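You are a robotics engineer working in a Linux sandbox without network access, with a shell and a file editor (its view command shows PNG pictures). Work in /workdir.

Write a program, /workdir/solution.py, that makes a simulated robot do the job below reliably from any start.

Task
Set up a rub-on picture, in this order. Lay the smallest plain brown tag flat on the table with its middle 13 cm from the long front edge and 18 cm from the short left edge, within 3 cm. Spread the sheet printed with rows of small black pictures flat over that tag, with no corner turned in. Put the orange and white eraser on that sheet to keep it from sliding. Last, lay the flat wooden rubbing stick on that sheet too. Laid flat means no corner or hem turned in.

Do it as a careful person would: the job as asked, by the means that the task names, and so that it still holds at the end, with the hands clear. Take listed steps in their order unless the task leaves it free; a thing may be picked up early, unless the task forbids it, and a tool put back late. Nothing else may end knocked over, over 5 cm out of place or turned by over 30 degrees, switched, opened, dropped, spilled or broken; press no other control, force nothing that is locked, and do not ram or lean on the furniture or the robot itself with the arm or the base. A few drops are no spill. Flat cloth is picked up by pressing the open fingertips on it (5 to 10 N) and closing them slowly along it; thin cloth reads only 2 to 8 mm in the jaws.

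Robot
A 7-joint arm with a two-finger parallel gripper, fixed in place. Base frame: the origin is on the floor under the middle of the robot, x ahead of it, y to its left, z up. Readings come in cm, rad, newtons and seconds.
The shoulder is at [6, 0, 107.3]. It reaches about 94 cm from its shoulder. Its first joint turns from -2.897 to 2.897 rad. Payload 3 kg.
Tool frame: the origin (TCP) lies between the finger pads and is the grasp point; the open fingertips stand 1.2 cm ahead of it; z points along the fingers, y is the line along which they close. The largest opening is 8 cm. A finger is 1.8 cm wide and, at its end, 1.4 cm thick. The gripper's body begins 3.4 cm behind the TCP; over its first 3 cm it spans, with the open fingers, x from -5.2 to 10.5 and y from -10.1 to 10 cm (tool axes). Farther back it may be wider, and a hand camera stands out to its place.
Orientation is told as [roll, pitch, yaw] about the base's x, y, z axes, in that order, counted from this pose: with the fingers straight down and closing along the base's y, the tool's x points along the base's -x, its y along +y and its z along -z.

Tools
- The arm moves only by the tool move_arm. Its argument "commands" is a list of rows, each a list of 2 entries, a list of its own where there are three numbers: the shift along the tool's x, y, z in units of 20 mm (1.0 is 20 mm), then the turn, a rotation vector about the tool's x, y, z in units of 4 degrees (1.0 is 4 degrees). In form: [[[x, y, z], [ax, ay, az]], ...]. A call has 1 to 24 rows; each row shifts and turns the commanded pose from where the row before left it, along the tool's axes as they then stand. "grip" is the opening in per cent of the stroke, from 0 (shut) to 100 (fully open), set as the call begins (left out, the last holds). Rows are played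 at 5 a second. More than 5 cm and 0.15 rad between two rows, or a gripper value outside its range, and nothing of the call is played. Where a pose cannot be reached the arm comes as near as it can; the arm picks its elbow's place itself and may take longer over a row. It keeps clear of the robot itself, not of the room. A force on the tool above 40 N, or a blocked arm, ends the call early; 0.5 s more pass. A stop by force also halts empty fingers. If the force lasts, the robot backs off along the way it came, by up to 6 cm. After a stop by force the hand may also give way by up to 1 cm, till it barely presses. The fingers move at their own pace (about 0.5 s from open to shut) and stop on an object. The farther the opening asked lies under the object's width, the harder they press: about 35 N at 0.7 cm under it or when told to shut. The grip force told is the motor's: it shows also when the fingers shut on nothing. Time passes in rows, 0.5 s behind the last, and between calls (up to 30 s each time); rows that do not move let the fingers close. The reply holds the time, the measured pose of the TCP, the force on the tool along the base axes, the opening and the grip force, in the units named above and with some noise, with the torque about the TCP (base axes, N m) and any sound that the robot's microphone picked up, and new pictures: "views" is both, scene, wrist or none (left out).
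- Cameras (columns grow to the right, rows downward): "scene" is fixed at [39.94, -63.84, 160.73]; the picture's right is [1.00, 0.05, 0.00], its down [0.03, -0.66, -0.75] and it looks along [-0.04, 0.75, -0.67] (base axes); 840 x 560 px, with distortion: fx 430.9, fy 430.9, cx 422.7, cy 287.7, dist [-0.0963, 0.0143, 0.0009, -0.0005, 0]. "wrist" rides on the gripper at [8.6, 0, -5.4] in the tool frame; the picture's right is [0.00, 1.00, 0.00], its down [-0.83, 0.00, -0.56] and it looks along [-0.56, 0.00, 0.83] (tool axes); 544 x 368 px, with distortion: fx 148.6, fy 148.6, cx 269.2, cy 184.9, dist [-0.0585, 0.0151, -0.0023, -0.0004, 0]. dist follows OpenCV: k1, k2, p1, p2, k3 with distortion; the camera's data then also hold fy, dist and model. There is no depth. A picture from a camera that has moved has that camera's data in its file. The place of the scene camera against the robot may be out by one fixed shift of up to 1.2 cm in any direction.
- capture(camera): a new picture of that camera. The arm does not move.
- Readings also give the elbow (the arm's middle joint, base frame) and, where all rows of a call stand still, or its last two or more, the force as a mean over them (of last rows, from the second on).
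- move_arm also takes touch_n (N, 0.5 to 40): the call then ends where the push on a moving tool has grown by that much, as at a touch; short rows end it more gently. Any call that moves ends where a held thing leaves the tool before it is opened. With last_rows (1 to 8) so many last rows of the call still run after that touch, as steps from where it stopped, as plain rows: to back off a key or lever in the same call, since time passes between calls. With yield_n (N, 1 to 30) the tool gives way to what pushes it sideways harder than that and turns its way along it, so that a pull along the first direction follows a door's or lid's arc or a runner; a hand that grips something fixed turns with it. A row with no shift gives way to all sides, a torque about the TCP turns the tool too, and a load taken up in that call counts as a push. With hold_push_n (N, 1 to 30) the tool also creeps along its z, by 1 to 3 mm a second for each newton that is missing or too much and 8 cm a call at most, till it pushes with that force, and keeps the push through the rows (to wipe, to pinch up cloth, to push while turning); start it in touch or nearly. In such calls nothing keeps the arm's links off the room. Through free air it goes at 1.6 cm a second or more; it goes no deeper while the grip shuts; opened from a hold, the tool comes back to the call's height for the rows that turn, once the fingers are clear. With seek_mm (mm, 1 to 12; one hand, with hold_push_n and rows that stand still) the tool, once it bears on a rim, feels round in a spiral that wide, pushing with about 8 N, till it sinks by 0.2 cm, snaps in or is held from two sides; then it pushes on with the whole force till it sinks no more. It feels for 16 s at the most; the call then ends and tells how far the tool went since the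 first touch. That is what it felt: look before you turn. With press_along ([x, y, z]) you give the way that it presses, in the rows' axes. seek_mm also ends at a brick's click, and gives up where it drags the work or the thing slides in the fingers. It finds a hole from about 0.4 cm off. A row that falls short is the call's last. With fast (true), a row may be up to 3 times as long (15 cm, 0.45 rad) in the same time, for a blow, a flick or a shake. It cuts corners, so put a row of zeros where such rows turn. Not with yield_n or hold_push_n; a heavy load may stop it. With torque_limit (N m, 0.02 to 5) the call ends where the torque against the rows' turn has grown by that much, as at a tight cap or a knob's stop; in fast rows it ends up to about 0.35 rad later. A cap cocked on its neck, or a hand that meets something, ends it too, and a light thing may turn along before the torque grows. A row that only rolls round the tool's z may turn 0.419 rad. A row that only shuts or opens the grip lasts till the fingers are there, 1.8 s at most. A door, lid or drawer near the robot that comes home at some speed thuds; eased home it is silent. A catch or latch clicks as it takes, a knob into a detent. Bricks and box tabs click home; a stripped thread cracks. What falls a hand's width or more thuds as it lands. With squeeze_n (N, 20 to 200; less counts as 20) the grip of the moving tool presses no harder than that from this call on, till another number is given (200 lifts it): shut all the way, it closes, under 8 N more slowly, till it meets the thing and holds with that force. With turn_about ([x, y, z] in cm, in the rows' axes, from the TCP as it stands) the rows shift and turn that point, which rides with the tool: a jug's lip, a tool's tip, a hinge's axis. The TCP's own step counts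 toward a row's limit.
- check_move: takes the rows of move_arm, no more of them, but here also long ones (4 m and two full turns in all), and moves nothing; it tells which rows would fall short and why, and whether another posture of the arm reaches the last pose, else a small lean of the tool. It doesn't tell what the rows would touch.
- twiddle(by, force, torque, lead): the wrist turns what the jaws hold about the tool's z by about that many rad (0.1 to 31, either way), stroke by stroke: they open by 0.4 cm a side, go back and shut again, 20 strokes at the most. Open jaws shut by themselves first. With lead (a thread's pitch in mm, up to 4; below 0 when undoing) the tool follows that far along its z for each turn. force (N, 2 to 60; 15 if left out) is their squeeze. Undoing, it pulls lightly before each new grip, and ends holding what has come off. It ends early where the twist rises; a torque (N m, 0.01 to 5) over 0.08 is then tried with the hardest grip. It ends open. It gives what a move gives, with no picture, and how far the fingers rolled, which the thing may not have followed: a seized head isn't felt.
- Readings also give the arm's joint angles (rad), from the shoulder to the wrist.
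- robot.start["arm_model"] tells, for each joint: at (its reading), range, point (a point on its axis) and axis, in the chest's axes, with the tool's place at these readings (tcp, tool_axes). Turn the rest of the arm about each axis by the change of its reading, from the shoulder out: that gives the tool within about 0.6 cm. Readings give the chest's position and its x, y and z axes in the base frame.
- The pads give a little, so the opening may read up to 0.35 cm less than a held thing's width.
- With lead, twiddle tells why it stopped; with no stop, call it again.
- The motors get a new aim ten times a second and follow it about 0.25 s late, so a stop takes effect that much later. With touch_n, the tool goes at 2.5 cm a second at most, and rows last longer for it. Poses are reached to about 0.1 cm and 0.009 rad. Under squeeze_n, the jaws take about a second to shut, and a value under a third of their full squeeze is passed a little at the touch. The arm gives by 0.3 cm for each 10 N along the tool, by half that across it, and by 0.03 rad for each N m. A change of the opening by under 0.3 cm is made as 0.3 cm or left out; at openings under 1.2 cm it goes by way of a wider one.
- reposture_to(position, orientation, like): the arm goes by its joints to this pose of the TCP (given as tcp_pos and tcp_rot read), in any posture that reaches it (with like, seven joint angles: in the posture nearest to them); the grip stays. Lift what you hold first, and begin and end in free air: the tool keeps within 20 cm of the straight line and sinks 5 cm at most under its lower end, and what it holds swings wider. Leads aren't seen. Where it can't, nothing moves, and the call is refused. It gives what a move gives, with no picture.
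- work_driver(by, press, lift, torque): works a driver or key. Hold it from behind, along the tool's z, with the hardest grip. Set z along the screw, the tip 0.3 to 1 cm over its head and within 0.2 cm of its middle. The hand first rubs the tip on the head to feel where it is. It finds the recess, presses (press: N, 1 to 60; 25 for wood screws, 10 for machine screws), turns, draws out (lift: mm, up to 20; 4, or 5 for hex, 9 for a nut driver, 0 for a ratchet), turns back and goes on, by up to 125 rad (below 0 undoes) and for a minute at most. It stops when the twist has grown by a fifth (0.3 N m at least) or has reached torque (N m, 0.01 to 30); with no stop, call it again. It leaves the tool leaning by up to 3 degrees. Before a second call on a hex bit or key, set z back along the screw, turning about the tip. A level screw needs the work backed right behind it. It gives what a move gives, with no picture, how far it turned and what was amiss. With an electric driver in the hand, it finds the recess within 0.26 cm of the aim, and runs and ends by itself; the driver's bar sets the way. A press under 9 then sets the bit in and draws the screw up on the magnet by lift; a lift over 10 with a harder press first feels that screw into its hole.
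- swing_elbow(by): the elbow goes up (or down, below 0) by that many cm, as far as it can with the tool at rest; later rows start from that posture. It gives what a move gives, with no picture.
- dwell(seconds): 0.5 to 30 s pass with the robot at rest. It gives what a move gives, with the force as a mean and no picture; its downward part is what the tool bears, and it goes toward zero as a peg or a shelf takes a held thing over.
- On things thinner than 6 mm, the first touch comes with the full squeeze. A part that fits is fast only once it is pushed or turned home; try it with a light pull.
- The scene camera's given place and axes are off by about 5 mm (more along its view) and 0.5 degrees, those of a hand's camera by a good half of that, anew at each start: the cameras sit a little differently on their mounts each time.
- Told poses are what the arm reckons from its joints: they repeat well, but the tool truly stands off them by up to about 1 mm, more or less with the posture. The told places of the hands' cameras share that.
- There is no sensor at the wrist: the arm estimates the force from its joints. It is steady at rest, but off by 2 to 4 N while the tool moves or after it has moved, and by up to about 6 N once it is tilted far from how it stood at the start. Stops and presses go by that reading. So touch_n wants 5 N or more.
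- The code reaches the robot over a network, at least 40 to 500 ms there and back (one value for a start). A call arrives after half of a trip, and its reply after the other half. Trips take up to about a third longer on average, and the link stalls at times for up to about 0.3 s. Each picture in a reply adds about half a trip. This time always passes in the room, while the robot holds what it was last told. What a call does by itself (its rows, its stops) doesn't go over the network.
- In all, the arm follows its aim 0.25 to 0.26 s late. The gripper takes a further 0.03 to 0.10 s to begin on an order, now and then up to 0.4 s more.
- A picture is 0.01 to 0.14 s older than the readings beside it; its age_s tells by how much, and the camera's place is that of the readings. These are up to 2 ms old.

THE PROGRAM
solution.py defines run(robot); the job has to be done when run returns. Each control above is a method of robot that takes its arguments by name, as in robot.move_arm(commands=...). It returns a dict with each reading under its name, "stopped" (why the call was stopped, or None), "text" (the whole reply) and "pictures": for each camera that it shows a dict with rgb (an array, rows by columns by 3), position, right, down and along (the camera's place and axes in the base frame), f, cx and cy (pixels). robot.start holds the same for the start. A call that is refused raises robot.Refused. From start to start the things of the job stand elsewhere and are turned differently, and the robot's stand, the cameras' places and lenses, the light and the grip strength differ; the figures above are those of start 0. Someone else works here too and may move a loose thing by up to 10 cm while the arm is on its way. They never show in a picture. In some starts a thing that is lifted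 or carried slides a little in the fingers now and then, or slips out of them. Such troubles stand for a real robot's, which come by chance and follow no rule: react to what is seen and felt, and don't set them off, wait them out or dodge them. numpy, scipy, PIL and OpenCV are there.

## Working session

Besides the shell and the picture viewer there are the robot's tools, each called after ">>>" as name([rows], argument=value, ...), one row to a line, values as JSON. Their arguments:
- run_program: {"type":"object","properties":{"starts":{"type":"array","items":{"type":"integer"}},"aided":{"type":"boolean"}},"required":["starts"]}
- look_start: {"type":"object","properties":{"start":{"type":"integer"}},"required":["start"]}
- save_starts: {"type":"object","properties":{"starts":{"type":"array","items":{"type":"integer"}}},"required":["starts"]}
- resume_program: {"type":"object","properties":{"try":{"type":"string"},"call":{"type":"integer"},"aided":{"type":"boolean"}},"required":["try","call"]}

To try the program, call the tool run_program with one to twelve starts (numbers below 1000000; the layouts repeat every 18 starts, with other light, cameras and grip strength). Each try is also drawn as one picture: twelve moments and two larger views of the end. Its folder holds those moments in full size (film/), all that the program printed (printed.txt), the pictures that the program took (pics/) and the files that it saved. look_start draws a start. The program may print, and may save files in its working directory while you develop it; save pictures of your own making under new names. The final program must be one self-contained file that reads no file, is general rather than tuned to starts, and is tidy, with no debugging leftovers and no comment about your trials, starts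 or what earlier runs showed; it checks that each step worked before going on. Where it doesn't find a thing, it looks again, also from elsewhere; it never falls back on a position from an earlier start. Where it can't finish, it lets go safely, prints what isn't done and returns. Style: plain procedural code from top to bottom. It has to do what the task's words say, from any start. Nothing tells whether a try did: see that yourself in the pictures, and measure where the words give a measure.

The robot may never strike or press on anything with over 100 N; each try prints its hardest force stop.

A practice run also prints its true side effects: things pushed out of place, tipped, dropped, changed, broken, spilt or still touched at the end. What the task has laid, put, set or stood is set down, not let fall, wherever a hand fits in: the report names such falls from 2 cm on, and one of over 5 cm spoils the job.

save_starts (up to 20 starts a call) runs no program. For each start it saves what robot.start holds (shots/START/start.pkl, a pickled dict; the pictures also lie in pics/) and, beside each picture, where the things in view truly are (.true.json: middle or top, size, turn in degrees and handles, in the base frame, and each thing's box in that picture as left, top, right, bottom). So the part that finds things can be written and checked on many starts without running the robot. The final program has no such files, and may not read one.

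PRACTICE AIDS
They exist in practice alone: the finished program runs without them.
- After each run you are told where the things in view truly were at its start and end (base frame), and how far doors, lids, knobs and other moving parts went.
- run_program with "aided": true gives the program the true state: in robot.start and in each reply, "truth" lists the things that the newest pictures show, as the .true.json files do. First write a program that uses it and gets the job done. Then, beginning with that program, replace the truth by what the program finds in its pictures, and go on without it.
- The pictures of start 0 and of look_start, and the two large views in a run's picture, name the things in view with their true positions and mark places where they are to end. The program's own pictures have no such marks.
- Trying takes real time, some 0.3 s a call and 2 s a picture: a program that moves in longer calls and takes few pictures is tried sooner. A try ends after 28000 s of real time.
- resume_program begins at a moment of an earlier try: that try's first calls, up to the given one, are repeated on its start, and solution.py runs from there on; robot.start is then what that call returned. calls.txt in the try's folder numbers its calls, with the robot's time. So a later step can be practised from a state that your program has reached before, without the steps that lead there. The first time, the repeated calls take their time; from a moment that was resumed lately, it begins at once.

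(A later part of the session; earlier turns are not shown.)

```bash
cd /workdir && cat src/a_head.py src/b_see.py src/c_cal.py
```

```text
"""Sets up a rub-on picture: tag on its spot, printed sheet over it, eraser and stick on the sheet.

Lengths are in cm, angles in rad. Once the table is found, everything is told in its frame: the
origin is the near left corner of its top, x runs along the front edge, y along the left edge.
"""
import functools

import cv2
import numpy as np
from scipy import ndimage, optimize, sparse
from scipy.sparse import csgraph
from scipy.spatial.transform import Rotation

GOAL = np.array([18.0, 13.0])

# Length, width and thickness of the things of the job.
SIZE = {'tag': (10.0, 6.0, 0.3), 'sheet': (21.0, 14.8, 0.0),
        'eraser': (6.2, 2.2, 1.2), 'stick': (11.4, 1.0, 0.2)}

# The likeness from which a match counts as the thing.
SURE = {'tag': 0.75, 'sheet': 0.8, 'eraser': 0.45, 'stick': 0.45}

# Opening on the way down, places along the thing to grip it at, skews (degrees) that the closing
# fingers straighten, how far the fingertips come off the surface before they shut, and how much
# it matters that they land on the bare table.
GRIP = {'tag': {'opening': 8.0, 'along': (-3.5, -2.0, -0.3, 1.5), 'skews': (0,), 'lift': 0.1, 'fuss': 10},
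        'eraser': {'opening': 4.4, 'along': (-2.0, -1.0, 0.0, 1.0, 2.0), 'skews': (0, -15, 15, -30, 30), 'lift': 0.3, 'fuss': 1},
        'stick': {'opening': 3.6, 'along': (-1.5, 0.0, 1.5), 'skews': (0,), 'lift': 0.05, 'fuss': 3}}
EASY_GRIP = 7.0
RELEASE = 1.6
CARRY_LOW, CARRY_HIGH, HIGH_COST = 1.4, 4.2, 10

# Where the open fingertips press on the sheet to slide it: the spot in the sheet's own axes (x along
# its length, y toward the tag) and the hand's yaw.
ARCH_PRESS = ((0.0, 4.4), np.pi / 2)
MIDDLE_PRESS = ((0.0, 0.0), np.pi / 2)
REAR_PRESS = ((0.0, -5.8), np.pi / 2)
END_PRESSES = [((-8.5, 0.0), 0.0), ((8.5, 0.0), 0.0)]
ANY_PRESS = [MIDDLE_PRESS, REAR_PRESS, *END_PRESSES]
SLIDE_FORCE, ARCH_FORCE = 6, 14

# The arm: usable length from shoulder to wrist, the wrist's place from the TCP, and the yaws
# (from the direction in which the arm points) that its last joint allows.
ARM_LENGTH, WRIST_BEHIND, WRIST_ASIDE, WRIST_RADIUS = 70.6, 20.7, 8.8, 6.5
YAW_MIDDLE, YAW_SPAN = np.radians(45), np.radians(147)

# The hand in tool axes: its camera, and boxes round its body and what stands out from it.
CAMERA = np.array([8.6, 0.0, -5.4])
BODY_BOXES = [((-2.0, 2.0), (-10.1, 10.1), (-5.4, -3.4)), ((-2.8, 2.8), (-10.1, 10.1), (-11.0, -7.0)),
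              ((-5.2, -3.2), (-1.7, 1.7), (-8.2, -4.4)), ((4.0, 6.0), (-1.0, 1.0), (-10.0, -7.0)),
              ((7.2, 10.6), (-1.6, 1.6), (-8.4, -4.6)), ((-3.0, 3.0), (-9.0, -5.0), (-15.0, -11.0))]
LEAST_ROOM = 1.0

# The part of the table's plane that is mapped, and the spacing of the map's levels.
MAPPED = ((-4.0, -4.0), (84.0, 80.0))
LEVEL = 0.5

UP = np.array([0.0, 0.0, 1.0])
FINGERS_DOWN = np.diag([-1.0, 1.0, -1.0])

state = {}


# ---------------------------------------------------------------- geometry

def heading(angle):
    return np.array([np.cos(angle), np.sin(angle)])


def angle_of(vector):
    return np.arctan2(vector[1], vector[0])


def wrap(angle, period=2 * np.pi):
    return (angle + period / 2) % period - period / 2


def turned(angle):
    return Rotation.from_rotvec(angle * UP).as_matrix()


def placed(points, pose):
    """Points given in a thing's own axes, with the thing at pose (x, y, angle)."""
    c, s = np.cos(pose[2]), np.sin(pose[2])
    return np.asarray(points, float) @ np.array([[c, s], [-s, c]]) + pose[:2]


def own_axes(points, pose):
    return placed(np.asarray(points, float) - pose[:2], np.array([0, 0, -pose[2]]))


def lattice(*spans, step):
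    """Points that fill the box with these (low, high) spans, its faces included."""
    axes = [np.linspace(a, b, int(np.ceil((b - a) / step)) + 1) for a, b in spans]
    return np.stack(np.meshgrid(*axes, indexing='ij'), -1).reshape(-1, len(spans))


def finger_boxes(opening):
    half = opening / 2
    boxes = [((-0.9, 0.9), (half, half + 1.4), (-0.8, 1.2)),
             ((-1.0, 1.0), (half, half + 2.1), (-2.0, -0.8)),
             ((-1.1, 1.1), (half + 0.4, half + 2.8), (-3.4, -2.0))]
    return boxes + [(x, (-y[1], -y[0]), z) for x, y, z in boxes]


# ---------------------------------------------------------------- pictures

def project(view, points):
    """Pixel column, pixel row and depth of points."""
    x, y, depth = np.moveaxis((points - view['position']) @ view['axes'], -1, 0)
    x, y = x / np.maximum(depth, 0.1), y / np.maximum(depth, 0.1)
    k1, k2, p1, p2, k3 = view['dist']
    r = np.minimum(x * x + y * y, 9.0)
    gain = 1 + r * (k1 + r * (k2 + r * k3))
    return (view['cx'] + view['f'] * (x * gain + 2 * p1 * x * y + p2 * (r + 2 * x * x)),
            view['cy'] + view['fy'] * (y * gain + p1 * (r + 2 * y * y) + 2 * p2 * x * y), depth)


def make_view(picture, position, rotation, opening):
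    """A picture in three channels (lightness, redness, yellowness; logarithmic, with the
    table's wood at zero), blank where the hand is in the way. Poses are in the base frame."""
    view = {key: picture[key] for key in ('f', 'fy', 'cx', 'cy', 'dist')}
    view['position'] = np.array(picture['position'], float)
    view['axes'] = np.array([picture['right'], picture['down'], picture['along']], float).T
    hidden = np.zeros(picture['rgb'].shape[:2], np.uint8)
    for box in finger_boxes(opening) + [((-2.0, 2.2), (-10.5, 10.5), (-8.0, -3.3))]:
        column, row, _ = project(view, lattice(*box, step=1.0) @ rotation.T + position)
        hull = cv2.convexHull(np.int32(np.stack([column, row], -1)))
        cv2.fillConvexPoly(hidden, hull, 1)
    hidden = cv2.dilate(hidden, np.ones((15, 15), np.uint8)) > 0
    red, green, blue = np.moveaxis(np.log(picture['rgb'].astype(np.float32) + 4), -1, 0)
    colour = np.dstack([(red + green + blue) / 3, red - green, green - blue])
    warmth = warmth_of(colour) - np.median(warmth_of(colour[hidden]))
    wood = ~hidden & (warmth > 0.3) & (warmth < 0.7) & (colour[..., 0] > 4.0)
    grey_hand = np.median(colour[hidden], axis=0)
    colour -= np.median(colour[wood], axis=0) if wood.sum() > 500 else grey_hand + (0, 0.2, 0.25)
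    colour[hidden] = np.nan
    view['colour'] = colour
    return view


def move_view(view, origin, angle):
    """Tells the view's camera in a frame that has this origin and is turned by this angle."""
    view['position'] = turned(-angle) @ (view['position'] - origin)
    view['axes'] = turned(-angle) @ view['axes']


def make_grid(low, high, step):
    xs, ys = (np.arange(a, b + step / 2, step) for a, b in zip(low, high))
    return {'low': np.array(low, float), 'step': step,
            'xy': np.stack(np.meshgrid(xs, ys), -1)}


def read(image, grid, points, outside=np.nan):
    """Values of an image that lies on the grid, at these points."""
    cells = np.moveaxis((points - grid['low']) / grid['step'], -1, 0)[::-1]
    return ndimage.map_coordinates(image, cells, order=1, cval=outside, output=np.float32)


def from_above(view, grid, height):
    """What the view shows of the level plane at this height; NaN where it shows nothing."""
    points = np.dstack([grid['xy'], np.full(grid['xy'].shape[:2], height)])
    column, row, depth = project(view, points)
    image = cv2.remap(view['colour'], np.float32(column), np.float32(row), cv2.INTER_LINEAR,
                      borderMode=cv2.BORDER_CONSTANT, borderValue=(np.nan,) * 3)
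    ray = points - view['position']
    image[(depth < 1) | (np.hypot(ray[..., 0], ray[..., 1]) > -2.2 * ray[..., 2])] = np.nan
    return image


def blur(image, cells):
    """Gaussian blur that leaves blanks blank and doesn't spread them."""
    known = np.isfinite(image)
    total = cv2.GaussianBlur(np.where(known, image, 0).astype(np.float32), (0, 0), cells)
    weight = cv2.GaussianBlur(known.astype(np.float32), (0, 0), cells)
    return np.where(known, total / np.maximum(weight, 1e-6), np.nan)


def middle_value(images):
    """Median over a stack of images, blanks left out."""
    stack = np.sort(images, axis=0)
    count = np.isfinite(stack).sum(0, keepdims=True)
    low = np.take_along_axis(stack, np.maximum(count - 1, 0) // 2, 0)
    high = np.take_along_axis(stack, count // 2, 0)
    return (low[0] + high[0]) / 2


def disc(cells):
    size = 2 * int(round(cells)) + 1
    return cv2.getStructuringElement(cv2.MORPH_ELLIPSE, (size, size))


def warmth_of(image):
    return image[..., 1] + image[..., 2]


# ---------------------------------------------------------------- the table

def table_height(views, grid, heights):
    """The height at which the views agree best about the details on the wooden top."""
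    scores = []
    for height in heights:
        details = []
        for view in views:
            image = from_above(view, grid, height)
            detail = blur(image[..., 0], 0.8) - blur(image[..., 0], 3)
            details.append(np.where(blur(warmth_of(image), 8) > -0.3, detail, np.nan))
        details = np.clip(details, -0.3, 0.3)
        shared = (np.isfinite(details).sum(0) - 1) * np.nansum(details ** 2, 0)
        scores.append((np.nansum(details, 0) ** 2 - np.nansum(details ** 2, 0)).sum()
                      / max(shared.sum(), 1e-6))
    return heights[int(np.argmax(scores))]


def table_corner(views, grid, height, stand):
    """Near left corner of the top and the direction of its front edge, or None.

    The table's sides show only from outside, so the top is what no view takes for floor."""
    warmth = np.array([blur(warmth_of(from_above(v, grid, height)), 0.7) for v in views])
    seen = np.isfinite(warmth).any(0)
    warmth = np.sort(warmth, axis=0)
    warmth = np.where(np.isfinite(warmth[3]), warmth[1], warmth[0])
    labels, count = ndimage.label(cv2.morphologyEx(np.uint8(warmth > -0.24), cv2.MORPH_OPEN, disc(2)))
    if count == 0:
        return None
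    top = ndimage.binary_fill_holes(labels == 1 + np.argmax(np.bincount(labels.ravel())[1:]))
    rim = top & ~ndimage.binary_erosion(top) & ndimage.binary_erosion(seen, iterations=3)
    smooth = blur(np.float32(top), 2.5)
    inward = np.stack(np.gradient(smooth)[::-1], -1)[rim]
    inward /= np.maximum(np.linalg.norm(inward, axis=1, keepdims=True), 1e-6)
    points = grid['xy'][rim] - inward * grid['step'] / 2

    def straight_edge(direction):
        offsets = np.sort(points[inward @ direction > 0.9] @ direction)
        if len(offsets) == 0:
            return 0, 0.0
        counts = np.searchsorted(offsets, offsets + 0.9) - np.arange(len(offsets))
        first = int(np.argmax(counts))
        return counts[first] * grid['step'], offsets[first:first + counts[first]].mean()

    best, most = None, 0
    for angle in np.radians(np.arange(-180, 180, 0.25)):
        along, across = heading(angle), heading(angle + np.pi / 2)
        (left_length, left), (front_length, front) = straight_edge(along), straight_edge(across)
        if (min(left_length, front_length) > 12 and left_length + front_length > most
                and stand @ across < front and stand @ along > left):
            best, most = np.append(left * along + front * across, angle), left_length + front_length
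    return best


def remount(view, error):
    """Corrects the view's camera by a shift and a turn, both told in the camera's own axes."""
    view['position'] = view['position'] + view['axes'] @ error[:3]
    view['axes'] = view['axes'] @ Rotation.from_rotvec(error[3:6]).as_matrix()


def mount_error(views, grid):
    """The camera's shift and turn on its mount and the table's height that make the views agree."""
    lightness = np.array([from_above(view, grid, 0.0)[..., 0] for view in views])
    details = np.array([blur(image, 1.2) - blur(image, 5) for image in lightness])
    images = np.uint8(np.clip(128 + 250 * np.nan_to_num([middle_value(details), *details]), 0, 255))
    marks = cv2.goodFeaturesToTrack(images[0], 150, 0.01, 10, blockSize=7)
    numbers, rays, places, axes = [], [], [], []
    for view, image, detail in zip(views, images[1:], details):
        found, tracked, _ = cv2.calcOpticalFlowPyrLK(images[0], image, marks, None, winSize=(17, 17), maxLevel=1)
        for number in np.flatnonzero(tracked):
            mark, spot = marks[number, 0], found[number, 0]
            patches = cv2.getRectSubPix(images[0], (17, 17), mark), cv2.getRectSubPix(image, (17, 17), spot)
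            if (np.isfinite(cv2.getRectSubPix(np.float32(detail), (21, 21), spot)).all()
                    and cv2.matchTemplate(*patches, cv2.TM_CCOEFF_NORMED)[0, 0] > 0.75):
                numbers.append(number)
                rays.append((np.append(grid['low'] + grid['step'] * spot, 0) - view['position']) @ view['axes'])
                places.append(view['position'])
                axes.append(view['axes'])
    if len(numbers) < 60:
        return np.zeros(7)
    numbers, rays, places, axes = map(np.array, (numbers, rays, places, axes))
    counts = np.bincount(numbers)[numbers]
    usual = np.array([0.3, 0.3, 0.3, 0.006, 0.006, 0.006, 1.0])

    def scatter(scaled):
        error = scaled * usual
        origins = places + axes @ error[:3]
        ways = np.einsum('nij,nj->ni', axes, Rotation.from_rotvec(error[3:6]).apply(rays))
        hits = (origins + ways * (error[6] - origins[:, 2:]) / ways[:, 2:])[:, :2]
        offsets = [hit - np.bincount(numbers, hit)[numbers] / counts for hit in hits.T]
        return np.concatenate([*offsets, 0.05 * scaled])

    return optimize.least_squares(scatter, np.zeros(7), loss='cauchy', f_scale=0.1).x * usual
```

```bash
cd /workdir && cat src/d_find.py src/e_map.py src/f_arm.py
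```

```text
# ---------------------------------------------------------------- finding the things

def ramp(values, zero, one):
    return np.clip((values - zero) / (one - zero), 0, 1)


def box_points(length, width, step, middle=0.0):
    return lattice((middle - length / 2, middle + length / 2), (-width / 2, width / 2), step=step)


def rim_points(corners, step=0.25):
    corners = np.asarray(corners, float)
    return np.vstack([np.linspace(a, b, int(np.linalg.norm(b - a) / step) + 1, endpoint=False)
                      for a, b in zip(corners, np.roll(corners, -1, axis=0))])


def box_rim(length, width, middle=0.0):
    return rim_points(np.array([[1, 1], [-1, 1], [-1, -1], [1, -1]]) * (length / 2, width / 2) + (middle, 0))


def cues(name, image, step):
    """Maps (0 to 1) of what tells the thing from its surroundings."""
    light, red, yellow = np.moveaxis(blur(image, 0.6), -1, 0)
    if name == 'tag':
        line, patch = (cv2.morphologyEx(np.nan_to_num(light), cv2.MORPH_CLOSE, disc(radius / step)) - light
                       for radius in (0.7, 3.6))
        brown = np.exp(-((red - 0.02) / 0.08) ** 2 - ((yellow - 0.06) / 0.12) ** 2)
        return [np.tanh(line / 0.15), brown * ramp(patch, 0.04, 0.14)]
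    if name == 'sheet':
        spread = np.sqrt(np.maximum(blur(light ** 2, 1 / step) - blur(light, 1 / step) ** 2, 0))
        return [ramp(red + yellow, -0.05, -0.24), ramp(spread, 0.08, 0.2)]
    if name == 'eraser':
        return [ramp(red, 0.14, 0.3), ramp(red + yellow, -0.25, -0.45) * ramp(light, -0.05, 0.28)]
    return [np.exp(-((red + 0.065) / 0.045) ** 2 - ((yellow + 0.04) / 0.07) ** 2) * ramp(light, -0.5, -0.2)]


def tag_rim(grown):
    end, side, cut = 5 + grown, 3 + grown, 2 + 0.6 * grown
    return rim_points([(-end, -side), (end - cut, -side), (end, cut - side),
                       (end, side - cut), (end - cut, side), (-end, side)])


def pattern(name):
    """The thing's look in its own axes, as parts: (points, number of the cue, weight)."""
    length, width, _ = SIZE[name]
    if name == 'tag':
        eyelet = 0.4 * heading(np.arange(24) * np.pi / 12).T + (3.8, 0)
        face = box_points(6.4, 4.0, 0.5, middle=-0.8)
        return [(np.vstack([tag_rim(-0.15), eyelet]), 0, 0.8), (face, 0, -0.8),
                (np.vstack([face, tag_rim(-0.6)]), 1, 0.6), (tag_rim(0.7), 1, -0.6)]
    if name == 'sheet':
        within, around = (np.vstack([box_rim(length + side * d, width + side * d) for d in (0.3, 0.7, 1.6)])
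                          for side in (-1, 1))
        return [(within, 0, 0.6), (around, 0, -0.6), (box_points(length - 3, width - 3, 0.7), 1, 0.6)]
    if name == 'eraser':
        around = np.vstack([box_rim(3.8 + d, width + d, middle=-1.1) for d in (0.5, 1.2)])
        return [(box_points(3.6, 2.0, 0.25, middle=-1.1), 0, 0.8), (around, 0, -0.8),
                (box_points(1.8, 1.8, 0.25, middle=2.0), 1, 0.4), (box_rim(3.0, 3.0, middle=2.0), 1, -0.4)]
    around = np.vstack([box_rim(length + d, width + d) for d in (0.5, 1.0)])
    ends = np.vstack([box_points(1.2, 0.6, 0.2, middle=side * (length / 2 + 0.8)) for side in (-1, 1)])
    return [(box_points(length - 0.2, 0.6, 0.2), 0, 1.2), (around, 0, -1.0), (ends, 0, -0.2)]


def likeness(parts, maps, grid, pose, least_seen):
    """How well the maps show the pattern at this pose: about 1 for the thing itself."""
    score = 0.0
    for points, cue, weight in parts:
        values = read(maps[cue], grid, placed(points, pose))
        seen = np.isfinite(values)
        score += weight * values[seen].sum() / max(seen.sum(), least_seen * len(points) if weight > 0 else 1)
    return score


def rough_matches(parts, maps, grid, allowed, angles):
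    """The few most promising poses whose middles lie on allowed cells."""
    step = 2 * grid['step']
    reach = int(max(np.linalg.norm(points, axis=1).max() for points, _, _ in parts) / step) + 1
    coarse = [cv2.GaussianBlur(np.float32(np.nan_to_num(image)), (0, 0), 0.8)[::2, ::2] for image in maps]
    peaks = []
    for angle in angles:
        kernels = np.zeros((len(maps), 2 * reach + 1, 2 * reach + 1), np.float32)
        for points, cue, weight in parts:
            cells = np.int32(np.round(placed(points, np.array([0, 0, angle])) / step)) + reach
            np.add.at(kernels[cue], (cells[:, 1], cells[:, 0]), weight / len(points))
        score = sum(cv2.filter2D(image, -1, kernel, borderType=cv2.BORDER_CONSTANT)
                    for image, kernel in zip(coarse, kernels))
        score = np.where(allowed[::2, ::2], score, -9)
        tops = score == cv2.dilate(score, np.ones((5, 5), np.uint8))
        order = np.argsort(-score[tops])[:3]
        peaks += [(value, *xy, angle) for value, xy in zip(score[tops][order], grid['xy'][::2, ::2][tops][order])]
    chosen = []
    for peak in np.array(sorted(peaks, reverse=True))[:, 1:]:
        if len(chosen) < 5 and all(np.linalg.norm(peak[:2] - other[:2]) > 1.5 or abs(wrap(peak[2] - other[2])) > 0.35
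                                   for other in chosen):
            chosen.append(peak)
    return chosen


def find(name, views, middle, radius, bases=(0.0,), hidden_by=None, least_seen=0.7):
    """Looks for the thing within the radius, lying at one of the base heights.

    Gives the best match: its pose, the height that it lies on and its likeness."""
    length, _, thickness = SIZE[name]
    step = 0.25 if name == 'sheet' else 0.2
    span = radius + 0.65 * length + 1
    grid = make_grid(np.maximum(np.subtract(middle, span), 0.5), np.add(middle, span), step)
    allowed = np.linalg.norm(grid['xy'] - middle, axis=-1) <= radius
    angles = np.radians(np.arange(0, 180, 4) if name in ('sheet', 'stick') else np.arange(0, 360, 9))
    parts, results = pattern(name), []
    for base in bases:
        maps = middle_value([cues(name, from_above(view, grid, base + thickness), step) for view in views])
        if hidden_by is not None:
            maps[:, inside(grid['xy'], 'sheet', hidden_by, 0.4)] = np.nan
        for guess in rough_matches(parts, maps, grid, allowed, angles):
            fit = optimize.minimize(lambda pose: -likeness(parts, maps, grid, pose, least_seen), guess,
                                    method='Nelder-Mead',
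                                    options={'initial_simplex': guess + np.diag([0.3, 0.3, 0.05, 0])[:, :3],
                                             'xatol': 0.005, 'fatol': 0.001, 'maxfev': 120})
            results.append({'pose': fit.x, 'base': base, 'slope': 0.0, 'score': -fit.fun})
    return max(results, key=lambda result: result['score'])


def stick_in_space(pose, views):
    """The stick as views from several sides show it: it may lie on something or lean on it."""
    grid = make_grid(pose[:2] - 14, pose[:2] + 14, 0.2)
    maps = [cues('stick', from_above(view, grid, 0.0), 0.2)[0] for view in views]
    parts = pattern('stick')

    def unlikeness(guess):
        score = 0.0
        for image, camera in zip(maps, (view['position'] for view in views)):
            for points, _, weight in parts:
                spread = camera[2] / (camera[2] - guess[3] - guess[4] * points[:, :1])
                seen_at = camera[:2] + (placed(points, guess[:3]) - camera[:2]) * spread
                score += weight * np.nan_to_num(read(image, grid, seen_at)).mean()
        return -score / len(views)

    guesses = [np.append(pose, rest) for rest in lattice((0.2, 4.2), (-0.5, 0.5), step=0.1)]
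    guess = min(guesses, key=unlikeness)
    fit = optimize.minimize(unlikeness, guess, method='Nelder-Mead',
                            options={'initial_simplex': guess + np.diag([0.3, 0.3, 0.03, 0.3, 0.05, 0])[:, :5],
                                     'maxfev': 300})
    height, slope = fit.x[3:]
    leans = abs(slope) > 0.1
    return {'pose': fit.x[:3], 'base': 0.0 if leans or height < 1 else height - SIZE['stick'][2],
            'slope': slope * leans, 'score': -fit.fun}


def inside(points, name, pose, margin=0.0):
    """Which points lie within the thing's outline, grown by the margin."""
    return (np.abs(own_axes(points, pose)) < np.array(SIZE[name][:2]) / 2 + margin).all(-1)


# ---------------------------------------------------------------- what else is on the table

def looks_wooden(image):
    light, red, yellow = np.moveaxis(image, -1, 0)
    return (red > -0.1) & (red < 0.22) & (red + yellow > -0.17) & (light > -0.8)


def map_table(views, grid):
    """How high things stand on the table: 0 where it is bare.

    Space is empty wherever some view sees through it to the bare top or to a wide flat thing.
    What is left stands well above a low thing, so it counts in full only round the places where
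    every view finds the top hidden."""
    images = np.array([blur(from_above(view, grid, 0.0), 0.6) for view in views])
    usual = middle_value(images)
    on_table = (grid['xy'] > 0.5).all(-1) & np.isfinite(usual[..., 0])
    bare = looks_wooden(usual) & on_table
    covered = cv2.morphologyEx(np.uint8(~bare & on_table), cv2.MORPH_OPEN, disc(1))
    seen = np.isfinite(images[..., 0]) & on_table
    agrees = (np.abs(images - usual) < (0.45, 0.08, 0.1)).all(-1)
    steady = np.uint8(agrees.sum(0) >= np.maximum(0.6 * seen.sum(0), 2))
    steady = cv2.morphologyEx(steady, cv2.MORPH_CLOSE, disc(2))
    flat = cv2.morphologyEx(covered & steady, cv2.MORPH_OPEN, disc(3.5 / grid['step'])) > 0
    clear = np.float32([cv2.erode(np.uint8(bare & looks_wooden(image) | flat & agree), disc(1))
                        for image, agree in zip(images, agrees)])
    differs = np.where(seen, np.float32(~agrees), np.nan)
    hull = np.zeros(bare.shape, np.float32)
    solid, tall = covered > 0, np.zeros(bare.shape, np.uint8)
    for level in np.arange(0.5, 20, 0.5):
        behind = [camera[:2] + (grid['xy'][solid] - camera[:2]) * camera[2] / (camera[2] - level)
                  for camera in (view['position'] for view in views)]
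        if level >= 7:
            hidden = np.array([read(image, grid, points) for image, points in zip(differs, behind)])
            tall[solid] |= (hidden > 0.5).sum(0) >= np.maximum(0.75 * np.isfinite(hidden).sum(0), 3)
        solid[solid] = np.max([read(image, grid, points, 0.0) for image, points in zip(clear, behind)], 0) < 0.99
        hull[solid] = level
    tall = cv2.dilate(cv2.morphologyEx(tall, cv2.MORPH_OPEN, disc(1)), disc(1.5 / grid['step'])) > 0
    return np.where(tall, hull, np.clip(hull - 1.5, 0.3, 3.3)) * covered


# ---------------------------------------------------------------- the arm's shape and reach

def bearing(positions):
    offset = positions[..., :2] - state['shoulder'][:2]
    return np.arctan2(offset[..., 1], offset[..., 0])


def attitude(yaw, tilt=0.0, toward=0.0):
    """The hand turned by yaw, its fingers then tilted from straight down toward a direction."""
    lean = np.cross(-UP, np.append(heading(toward), 0)) * tilt
    return Rotation.from_rotvec(lean).as_matrix() @ turned(yaw) @ FINGERS_DOWN


def yaw_and_lean(positions, rotation):
    """The hand's yaw, counted the way its last joint gets there, and its lean as a rotation vector."""
    axis = np.cross(-UP, rotation[:, 2])
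    size = np.linalg.norm(axis)
    lean = axis / max(size, 1e-9) * np.arctan2(size, -rotation[2, 2])
    upright = Rotation.from_rotvec(-lean).as_matrix() @ rotation
    middle = bearing(positions) + YAW_MIDDLE
    return middle + wrap(angle_of(-upright[:, 0]) - middle), lean


def wrist_of(positions, rotation):
    """Where the wrist is, from the shoulder, with the arm stretched toward these tool places."""
    fingers = rotation[:, 2]
    flange = positions - WRIST_BEHIND * fingers - state['shoulder']
    outward = flange - (flange @ fingers)[..., None] * fingers
    return flange - WRIST_ASIDE * outward / np.linalg.norm(outward, axis=-1, keepdims=True)


def spare_reach(positions, rotation):
    return ARM_LENGTH - np.linalg.norm(wrist_of(positions, rotation), axis=-1)


@functools.cache
def body_points():
    ring = 5.0 * heading(np.arange(20) * np.pi / 10).T
    return np.vstack([lattice(*box, step=2.0) for box in BODY_BOXES]
                     + [np.column_stack([ring, np.full(len(ring), -back)]) for back in (11, 14, 17)])


@functools.cache
def finger_points(opening):
    return np.vstack([lattice(*box, step=2.0) for box in finger_boxes(opening)])


def fingertip(rotation, opening):
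    """The middle of the fingers' lowest points, from the TCP."""
    points = finger_points(opening) @ rotation.T
    return points[points[:, 2] < points[:, 2].min() + 0.1].mean(0)


def occupied(leave_out):
    """Heights on the map, with the things of the job drawn in where they lie now."""
    heights = state['heights'].copy()
    for name, thing in state['things'].items():
        if name not in leave_out:
            cells = inside(state['grid']['xy'], name, thing['pose'], 0.1)
            heights[cells] = np.maximum(heights[cells], thing['base'] + max(SIZE[name][2], 0.05))
    return heights


def free_space(name, base):
    """For each level, how far each cell is from whatever stands higher than the base."""
    heights = occupied([name])
    heights[heights < base + 0.7] = -1
    return np.array([cv2.distanceTransform(np.uint8(heights + 0.6 < level), cv2.DIST_L2, 5)
                     for level in np.arange(0, state['travel'], LEVEL)]) * state['grid']['step']


def room(space, positions, rotation, points):
    """How much room the hand's points and the forearm have at these places; -1 out of reach."""
    positions = np.atleast_2d(positions)
    wrist = wrist_of(positions, rotation)
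    ball = lattice((-1, 1), (-1, 1), (-1, 0), step=1.0)
    ball = WRIST_RADIUS * ball / np.maximum(np.linalg.norm(ball, axis=1, keepdims=True), 1)
    parts = [positions[:, None] + points @ rotation.T]
    parts += [(state['shoulder'] + share * wrist)[:, None] + ball for share in (1.0, 0.92, 0.84)]
    grid = state['grid']
    cells = (np.float32(np.concatenate(parts, 1)) - np.float32([*grid['low'], 0])) / np.float32([grid['step']] * 2 + [LEVEL])
    column, row, level = (np.clip(cells[..., k] + 0.5, 0, size - 1).astype(np.int16)
                          for k, size in enumerate(space.shape[::-1]))
    yaw = yaw_and_lean(positions, rotation)[0] - bearing(positions)
    reached = (spare_reach(positions, rotation) > 0) & (np.abs(yaw - YAW_MIDDLE) < YAW_SPAN)
    return np.where(reached, np.minimum(space[level, row, column].min(1), 20), -1)


def above(position, rotation, height):
    """The place this much higher, drawn in toward the robot as far as the reach asks."""
    point = position + height * UP
    inward = -np.append(heading(bearing(position)), 0)
    for _ in range(3):
        point = point + inward * max(0.1 - spare_reach(point, rotation), 0)
    return point


def way_up(position, rotation):
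    """Places from just over this one up to the height at which the hand travels."""
    rise = max(state['travel'] - position[2], 0.1)
    return np.array([above(position, rotation, h) for h in np.linspace(0, rise, int(rise / 2.5) + 2)[1:]])
```

```bash
cd /workdir && cat src/g_plan.py src/h_move.py
```

```text
# ---------------------------------------------------------------- planning

def make_hold(spot, rotation, opening, cost=0.0, skew=0.0):
    """A way to put the fingertips on a spot, told in the thing's own axes."""
    return {'offset': np.append(spot, 0) - fingertip(rotation, opening), 'rotation': rotation, 'skew': skew,
            'opening': opening, 'cost': cost, 'points': np.vstack([finger_points(opening), body_points()])}


def hand_at(hold, pose, base):
    position = np.append(pose[:2], base) + turned(pose[2]) @ hold['offset']
    return position, turned(pose[2] + hold['skew']) @ hold['rotation']


def stays_off_table(hold):
    return (body_points() @ hold['rotation'].T)[:, 2].min() + hold['offset'][2] > 1.3


def room_to_reach(space, hold, pose, base):
    """The least room on the way down to the thing."""
    position, rotation = hand_at(hold, pose, base)
    at_thing = room(space, position, rotation, hold['points'])[0]
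    if at_thing < LEAST_ROOM:
        return at_thing
    return min(at_thing, room(space, way_up(position, rotation), rotation, hold['points']).min())


def tightness(spare):
    return 2.0 * np.maximum(3.0 - spare, 0)


def grips(name):
    """Ways to take the thing across its width, the more natural ones at a lower cost.

    A thing that leans on something is taken near its low end."""
    slope = state['things'][name]['slope']
    places = -np.sign(slope) * np.array([3.0, 4.0]) if slope else GRIP[name]['along']
    holds = [make_hold((along, 0), attitude(yaw, np.radians(tilt)), GRIP[name]['opening'] + abs(skew) / 30,
                       abs(tilt) / 8 + abs(skew) / 10 + 0.6 * abs(along), np.radians(skew))
             for along in places for skew in GRIP[name]['skews']
             for yaw in (0, np.pi) for tilt in range(-36, 37, 9)]
    return [hold for hold in holds if stays_off_table(hold)]


def usable_grips(name, pose, base, space, covered, holds):
    """The grips that the hand can get to, as (cost, grip), best first.

    A fingertip that lands on something else may ride over a thin thing's edge."""
    found = []
    for hold in holds:
        spare = room_to_reach(space, hold, pose, base)
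        if spare >= LEAST_ROOM:
            position, rotation = hand_at(hold, pose, base)
            tips = box_points(2.2, hold['opening'] + 3.2, 0.5)
            landing = placed(tips[np.abs(tips[:, 1]) > SIZE[name][1] / 2 + 0.5],
                             np.append((position + fingertip(rotation, hold['opening']))[:2], pose[2] + hold['skew']))
            on_something = base < 0.5 and read(covered, state['grid'], landing, 0.0).max() > 0.5
            found.append((hold['cost'] + tightness(spare) + on_something * GRIP[name]['fuss'], hold))
    return sorted(found, key=lambda entry: entry[0])


def route_grid(start):
    """A grid of 1 cm over the mapped table that has the start on a cell."""
    grid = make_grid(np.mod(start[:2], 1), np.array(MAPPED[1]) - 8, 1.0)
    return grid, grid['xy'].reshape(-1, 2)


def cheapest_ways(cost, grid, end):
    """From every cell: the cost of the cheapest way to the end, and the next cell on it."""
    index = np.arange(len(cost)).reshape(grid['xy'].shape[:2])
    pairs = [(index[:, :-1], index[:, 1:], 1), (index[:-1], index[1:], 1),
             (index[:-1, :-1], index[1:, 1:], 2 ** 0.5), (index[:-1, 1:], index[1:, :-1], 2 ** 0.5)]
    first, second = (np.concatenate([pair[k].ravel() for pair in pairs]) for k in (0, 1))
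    weight = np.concatenate([(cost[a] + cost[b]).ravel() * length / 2 for a, b, length in pairs])
    open_ = np.isfinite(weight)
    graph = sparse.csr_matrix((weight[open_], (first[open_], second[open_])), shape=(len(cost),) * 2)
    return csgraph.dijkstra(graph, directed=False, indices=nearest_cell(grid, end), return_predecessors=True)


def nearest_cell(grid, point):
    return int(np.argmin(np.linalg.norm(grid['xy'] - point[:2], axis=-1)))


def follow(next_cell, cell):
    """The cells on the cheapest way from this one to the end."""
    way = [cell]
    for _ in range(len(next_cell)):
        if next_cell[way[-1]] < 0:
            break
        way.append(next_cell[way[-1]])
    return np.array(way + [way[-1]] * (len(way) == 1))


def smoothed(points, end):
    middle = ndimage.gaussian_filter1d(points, 1.2, axis=0, mode='nearest')[1:-1]
    return np.vstack([points[0], middle, end[:2]])


def trespass(name, heights, cells, angles):
    """How much of the thing's outline is over other things or the table's edge at these places."""
    covered = np.float32((heights > 0) | (state['grid']['xy'] < 0.5).any(-1))
    covered = covered + cv2.GaussianBlur(covered, (0, 0), 0.8 / state['grid']['step'])
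    rim = box_rim(*SIZE[name][:2])[::2] @ (1, 1j) * np.exp(1j * np.reshape(angles, (-1, 1)))
    return read(covered, state['grid'], cells[:, None] + np.stack([rim.real, rim.imag], -1), 2.0).sum(1)


def carry_way(name, hold, start, base, target, space):
    """Poses (x, y, angle, height) of the held thing from start to target, or None.

    It goes close over the bare table wherever it can, and turns where there is room."""
    length, width, _ = SIZE[name]
    underside = box_points(length, width, 1.5)
    load = (np.column_stack([underside, np.zeros(len(underside))]) - hold['offset']) @ hold['rotation']
    points = np.vstack([finger_points(width), body_points(), load])
    grid, cells = route_grid(start)
    places = np.column_stack([cells, np.zeros(len(cells))])
    heights = np.array([CARRY_LOW, max(CARRY_HIGH, base + 1.0)])
    others = occupied([name])

    def cost_and_height(angles, which):
        hands = [[hand_at(hold, np.array([0, 0, angle]), height) for angle in angles] for height in heights]
        spare = np.min([[room(space, places[which] + offset, rotation, points) for offset, rotation in row]
                        for row in hands], axis=1)
        cost = np.where(spare >= LEAST_ROOM, tightness(spare) + [[1], [HIGH_COST]], np.inf)
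        over_things = np.mean([trespass(name, others, cells[which], angle) for angle in angles], axis=0)
        return cost.min(0) + 0.2 * over_things, heights[cost.argmin(0)]

    legs = []
    for end in (start, target):
        cost, height = cost_and_height([end[2]], slice(None))
        cost[nearest_cell(grid, end)] = 1
        legs.append((end, height, *cheapest_ways(cost, grid, end)))
    total = 1.1 * legs[0][2] + legs[1][2]
    best = np.argsort(total)[:min(400, np.isfinite(total).sum())]
    if len(best) == 0:
        return None
    turn = wrap(target[2] - start[2])
    cost, turning_height = cost_and_height(start[2] + np.linspace(0, turn, int(abs(turn) / 0.15) + 2), best)
    if not np.isfinite(cost).any():
        return None
    choice = np.argmin(total[best] + 3 * cost)
    halves = []
    for end, height, _, next_cell in legs:
        route = follow(next_cell, best[choice])
        levels = np.append(turning_height[choice], height[route[1:]])
        halves.append(np.column_stack([smoothed(cells[route], end), np.full(len(route), end[2]), levels]))
    way = np.vstack([halves[0][::-1], halves[1]])
    way[0, 3] = max(way[0, 3], base + 1.0)
    stretch = np.maximum(way[:-1, 3], way[1:, 3])
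    return np.array([[*pose[:3], height] for k, height in enumerate(stretch) for pose in way[k:k + 2]])


def plan_carry(name, targets):
    """How to take the thing to the first of the target poses that it can get to, or None."""
    pose, base = state['things'][name]['pose'], state['things'][name]['base']
    space = free_space(name, 0.0)
    covered = np.float32(occupied([name]) > 0.1)
    options = usable_grips(name, pose, base, free_space(name, base), covered, grips(name))
    released = np.vstack([finger_points(SIZE[name][1] + RELEASE), body_points()])
    searches = 0
    for cost, hold in options:
        held = dict(hold, skew=0.0, points=released)
        for target in targets:
            if searches < 8 and room_to_reach(space, held, target, 0.0) >= LEAST_ROOM:
                searches += 1
                way = carry_way(name, held, pose + (0, 0, hold['skew']), base, target, space)
                if way is not None:
                    return {'hold': hold, 'held': held, 'way': way, 'cost': cost}
    return None


def slide_way(name, start, end, leave_out):
    """Poses of a thing that slides from start to end, as clear of other things as it can be."""
    heights = occupied([name, *leave_out])
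    from_tall = cv2.distanceTransform(np.uint8(heights < 4), cv2.DIST_L2, 5) * state['grid']['step']
    grid, cells = route_grid(start)
    turn = wrap(end[2] - start[2])
    to_go = np.linalg.norm(cells - end[:2], axis=1)
    angles = end[2] - turn * np.minimum(to_go / max(np.linalg.norm(end[:2] - start[:2]), 1), 1)
    distance = np.linalg.norm(np.vstack([start[:2], cells]) - state['shoulder'][:2], axis=1)
    cost = (1 + 2 * trespass(name, heights, cells, angles) + np.maximum(12 - read(from_tall, state['grid'], cells), 0)
            + 100 * np.maximum(distance[1:] - max(distance[0], ARM_LENGTH), 0))
    way = smoothed(cells[follow(cheapest_ways(cost, grid, end)[1], nearest_cell(grid, start))], end)
    return np.column_stack([way, np.linspace(start[2], start[2] + turn, len(way))])


def has_room(space, hold, way, base):
    """True if the hand can come down, go along with the thing and rise again."""
    return (all(room(space, *hand_at(hold, pose, base), hold['points'])[0] >= LEAST_ROOM for pose in way)
            and all(room_to_reach(space, hold, way[k], base) >= LEAST_ROOM for k in (0, -1)))


def height_under(name, poses, margin):
    """For each pose: the greatest height on the map within the thing's outline, grown by the margin."""
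    face = box_points(SIZE[name][0] + 2 * margin, SIZE[name][1] + 2 * margin, 0.8)
    return np.array([read(state['heights'], state['grid'], placed(face, pose), 9.0).max() for pose in poses])


def drag_way(name, space):
    """The way toward the tag's spot, as far as to where the thing is easy to grip and to carry on."""
    pose = state['things'][name]['pose']
    way = slide_way(name, pose, np.append(GOAL, pose[2]), [])
    covered = np.float32(occupied([name]) > 0.1)
    holds = [hold for hold in grips(name) if hold['cost'] < EASY_GRIP - 1]
    narrow = np.flatnonzero(height_under(name, way, 2.5) > 0.1) if name == 'tag' else []
    for count in range(max([4, *narrow]), len(way), 2):
        options = usable_grips(name, way[count], 0.0, space, covered, holds)
        if options and options[0][0] < EASY_GRIP - 1:
            return way[:count + 2]
    return way


def plan_drag(name):
    """How to draw the thing with shut fingertips toward a place where it is easy to grip, or None."""
    pose, base = state['things'][name]['pose'], state['things'][name]['base']
    length, width, thickness = SIZE[name]
    if base > 0.5 or np.linalg.norm(pose[:2] - GOAL) < 5:
        return None
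    space = free_space(name, 0.0)
    way = drag_way(name, space)
    shifts = np.column_stack([way[:, :2] - pose[:2], np.zeros(len(way))])
    along, aside = length / 2 - 0.9, max(width / 2 - 1.0, 0)
    spots = lattice((-along, along), (-aside, aside), step=2.1)
    spots = np.column_stack([spots, np.zeros(len(spots))])[np.abs(spots[:, 1]) + spots[:, 0] < along + 1]
    leans = [(0, 0)] + [(tilt, veer) for tilt in range(6, 43, 6) for veer in (-20, 0, 20, 40)]
    best, most = None, -np.inf
    for tilt, veer in leans:
        for yaw in np.radians(np.arange(0, 360, 12)):
            lean = attitude(yaw, np.radians(tilt), bearing(pose) - pose[2] + np.radians(veer))
            middle = make_hold((0, 0), lean, 0.0, tilt / 10)
            if len(way) - middle['cost'] < most or not stays_off_table(middle):
                continue
            position, rotation = hand_at(middle, pose, thickness)
            usable = room(space, position + spots @ turned(pose[2]).T, rotation, middle['points']) >= LEAST_ROOM
            for spot in spots[usable]:
                hold = dict(middle, offset=middle['offset'] + spot)
                spare = room(space, hand_at(hold, pose, thickness)[0] + shifts, rotation, hold['points'])
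                count = int(np.argmax(np.append(spare, -1) < LEAST_ROOM))
                worth = count - hold['cost'] - 0.15 * spot @ spot - tightness(spare[:max(count, 1)].min())
                if count > 2 and worth > most and has_room(space, hold, way[[0, count - 1]], thickness):
                    best, most = {'hold': hold, 'way': way[:count]}, worth
    return best


def plan_push(name):
    """How to push the thing by an edge off the cloth that it lies on, or None."""
    pose, space = state['things'][name]['pose'], free_space(name, 0.0)
    options = []
    for quarter in range(4):
        direction = heading(quarter * np.pi / 2)
        way = np.column_stack([placed(np.arange(20)[:, None] * direction, pose), np.full(20, pose[2])])
        under = height_under(name, way, 0.5)
        count = int(np.argmax(under < 0.1)) + 1
        if under[count - 1] > 0.1 or under[:count].max() > 1 or way[count - 1, :2].min() < SIZE[name][0] / 2:
            continue
        for tilt, yaw in np.radians(lattice((0, 30), (0, 350), step=10)):
            hold = make_hold(-direction * (SIZE[name][quarter % 2] / 2 + 2.2),
                             attitude(yaw, tilt, bearing(pose) - pose[2]), 0.0)
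            cost = count + 5 * tilt + 10 * abs(wrap(yaw, np.pi / 2))
            options.append((cost, {'hold': hold, 'way': way[:count + 1]}))
    for _, plan in sorted(options, key=lambda option: option[0]):
        if stays_off_table(plan['hold']) and has_room(space, plan['hold'], plan['way'], 0.0):
            return plan
    return None


def plan_fetch(name, targets, stopover):
    """The next move toward having the thing at one of the targets: its kind and its plan.

    A thin thing is hard to take off a cloth, and a drag would take the cloth along; so the tag
    is pushed off a cloth, and is dragged past one rather than carried over it. The stopover is a
    pose to grip the thing anew at, should the targets ask for an awkward grip."""
    on_cloth = name == 'tag' and height_under(name, [state['things'][name]['pose']], -0.6)[0] > 0.2
    push = plan_push(name) if on_cloth else None
    if push is not None:
        return 'push', push
    plan = plan_carry(name, targets)
    if stopover is not None and (plan is None or plan['cost'] > 4):
        other = plan_carry(name, [stopover])
        if other is not None and (plan is None or other['cost'] < plan['cost'] - 2):
            plan = other
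    awkward = plan is None or name == 'tag' and (plan['cost'] > EASY_GRIP
                                                 or height_under(name, plan['way'], -0.6).max() > 0.2)
    drag = plan_drag(name) if awkward and not on_cloth else None
    if plan is None and drag is None:
        raise RuntimeError('there is no safe way to take the %s' % name)
    return ('carry', plan) if drag is None else ('drag', drag)


def plan_sheet_slide(target, presses, opening=8.0):
    """The first of the presses (spot, yaw) with which the hand can slide the sheet to the target."""
    things = state['things']
    start = things['sheet']['pose']
    if np.linalg.norm(target[:2] - start[:2]) > 7:
        way = slide_way('sheet', start, target, ['tag'])
    else:
        way = np.linspace(start, np.append(target[:2], start[2] + wrap(target[2] - start[2])), 8)
    space = free_space('sheet', 0.0)
    tips = finger_points(opening)
    for spot, yaw in presses:
        for flip in (0, np.pi):
            hold = make_hold(spot, attitude(yaw + flip), opening)
            under = (tips[tips[:, 2] > 1] @ hold['rotation'].T)[:, :2] + spot
            if (not any(inside(placed(under, pose), 'tag', things['tag']['pose'], 0.3).any() for pose in way)
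                    and has_room(space, hold, way, 0.0)):
                return {'hold': hold, 'way': way}
    return None


def sheet_poses(tag):
    """The sheet's pose in line before the tag's tip and its pose over the tag.

    Its own y axis points toward the tag."""
    before = SIZE['tag'][0] / 2 + SIZE['sheet'][1] / 2 + 1.5
    return (np.append(placed((before, 0), tag), tag[2] + np.pi / 2), np.append(tag[:2], tag[2] + np.pi / 2))


def tag_target():
    """The tag on its spot, square to the table, with its tip toward the sheet."""
    toward = angle_of(state['things']['sheet']['pose'][:2] - GOAL)
    return np.append(GOAL, np.pi / 2 if toward > np.pi / 4 else 0.0)


def sheet_lane(points, margin):
    """Which points the sheet passes over on its way onto the tag."""
    start = state['things']['sheet']['pose']
    in_line, over = sheet_poses(tag_target())
    turn = wrap(in_line[2] - start[2], np.pi)
    poses = np.vstack([np.linspace(start, np.append(in_line[:2], start[2] + turn), 12), np.linspace(in_line, over, 4)])
    return np.any([inside(points, 'sheet', pose, margin) for pose in poses], axis=0)


def parking_poses(name):
    """Bare places out of the sheet's way, the nearest first."""
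    grid, pose = state['grid'], state['things'][name]['pose']
    taken = (occupied([name]) > 0) | sheet_lane(grid['xy'], 1.5) | (grid['xy'] < 1).any(-1)
    spare = cv2.distanceTransform(np.uint8(~taken), cv2.DIST_L2, 5) * grid['step']
    spots = grid['xy'][::5, ::5][spare[::5, ::5] > SIZE[name][0] / 2 + 0.8]
    detour = np.linalg.norm(spots - pose[:2], axis=1) + np.linalg.norm(spots - GOAL, axis=1)
    return [np.append(spot, angle) for spot in spots[np.argsort(detour)[:40]] for angle in across(pose[2], 0.0)]


def across(angle, direction):
    """The two angles square to the direction, the one nearer to this angle first."""
    return sorted((direction + np.pi / 2, direction - np.pi / 2), key=lambda option: abs(wrap(option - angle)))


# ---------------------------------------------------------------- moving

def note(reply):
    """Takes the hand's pose and opening from a reply, and its picture if it has one."""
    position = np.array(reply['tcp_pos'], float)
    rotation = Rotation.from_euler('xyz', reply['tcp_rot']).as_matrix() @ FINGERS_DOWN
    back = turned(-state['angle'])
    state['position'], state['rotation'] = back @ (position - state['origin']), back @ rotation
    state['opening'], state['squeeze'] = reply['gripper_width'], reply['finger_force']
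    if 'wrist' in (reply.get('pictures') or {}):
        state['view'] = make_view(reply['pictures']['wrist'], position, rotation, state['opening'])
        remount(state['view'], state['mount'])
        move_view(state['view'], state['origin'], state['angle'])
    debug_reply(reply)  # DBG
    return reply


def rest(robot, rows=1, **options):
    return note(robot.move_arm(commands=[[[0, 0, 0], [0, 0, 0]]] * rows, **options))


def take_view(robot):
    rest(robot, views='wrist')
    return state['view']


def in_steps(poses, step, turn=0.1):
    """The way from the hand's pose through these, cut into even steps that are no longer than given."""
    poses = [(state['position'], state['rotation']), *poses]
    knots = np.array([[*position, *np.append(*yaw_and_lean(position, rotation))] for position, rotation in poses])
    parts = np.diff(knots, axis=0)
    effort = np.maximum(np.linalg.norm(parts[:, :3], axis=1) / step, np.linalg.norm(parts[:, 3:], axis=1) / turn)
    done = np.append(0, np.cumsum(effort + 1e-9))
    marks = np.linspace(0, done[-1], int(done[-1]) + 2)[1:]
    steps = np.column_stack([np.interp(marks, done, column) for column in knots.T])
    return [(row[:3], Rotation.from_rotvec(row[4:]).as_matrix() @ attitude(row[3])) for row in steps]


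def move(robot, poses, step=3.0, **options):
    """Takes the hand through the poses. Gives True if a touch that was asked for ended the move."""
    steps = in_steps(poses, step)
    pressing = 'hold_push_n' in options
    for first in range(0, len(steps), 24):
        rows, (position, rotation) = [], (state['position'], state['rotation'])
        for next_position, next_rotation in steps[first:first + 24]:
            shift = (next_position - position) * (1, 1, not pressing)
            turn = Rotation.from_matrix(rotation.T @ next_rotation).as_rotvec()
            rows.append([(rotation.T @ shift / 2).tolist(), (np.degrees(turn) / 4).tolist()])
            position, rotation = next_position, next_rotation
        reply = note(robot.move_arm(commands=rows, **options))
        if reply['stopped'] and 'touch_n' in options:
            return True
        if reply['stopped']:
            raise RuntimeError('a move was stopped: ' + reply['stopped'])
        if np.linalg.norm((state['position'] - position) * (1, 1, not pressing)) > 1.2:
            raise RuntimeError('the arm fell short of a pose')
    return False


def rise(robot):
    if state['position'][2] < state['travel'] - 1:
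        move(robot, [(point, state['rotation']) for point in way_up(state['position'], state['rotation'])])


def fly(robot, position, rotation):
    """Goes to a pose high over the table, in a posture with the elbow up."""
    rise(robot)
    turn = turned(state['angle'])
    direction, yaw = bearing(position), yaw_and_lean(position, rotation)[0]
    like = [wrap(direction + state['angle']), 0.2, 0.0, 1.8, 0.0, 1.0, direction - yaw]
    try:
        note(robot.reposture_to(position=(turn @ position + state['origin']).tolist(),
                                orientation=Rotation.from_matrix(turn @ rotation @ FINGERS_DOWN).as_euler('xyz').tolist(),
                                like=[float(angle) for angle in like]))
    except robot.Refused:
        move(robot, [(position, rotation)])
    if np.linalg.norm(state['position'] - position) > 1.5:
        raise RuntimeError('the arm did not get to a pose over the table')


def touch_down(robot, position, rotation, clear=0.0):
    """Lowers the hand till it touches, which is expected at this pose."""
    if state['position'][2] > position[2] + clear + 0.8:
        move(robot, [(position + (clear + 0.8) * UP, rotation)], step=1.0, touch_n=8)
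    for force in (5, 7):
        touched = move(robot, [(position - 1.5 * UP, rotation)], step=0.2, touch_n=force)
        if not touched:
            raise RuntimeError('no touch where the surface should be')
        if state['position'][2] < position[2] + 0.7:
            return
    raise RuntimeError('the hand came down on something')


def percent(opening):
    return float(np.clip(opening / 8 * 100, 0, 100))


def let_go(robot):
    """Sets down whatever the hand holds, right where it is, and takes the hand up."""
    name = state['held']
    if name is not None and still_held():
        below = state['position'] * (1, 1, 0) + 0.5 * UP
        move(robot, [(below, state['rotation'])], step=0.25, touch_n=6)
        move(robot, [(state['position'] + 0.1 * UP, state['rotation'])])
    if name is not None:
        rest(robot, 3, grip=percent(SIZE[name][1] + RELEASE), squeeze_n=200)
        state['things'][name].update(pose=np.append(state['position'][:2], state['things'][name]['pose'][2]))
        state['held'] = None
    rise(robot)


def still_held():
    width = SIZE[state['held']][1]
    return -0.45 < state['opening'] - width < 0.6 and state['squeeze'] > 5
```

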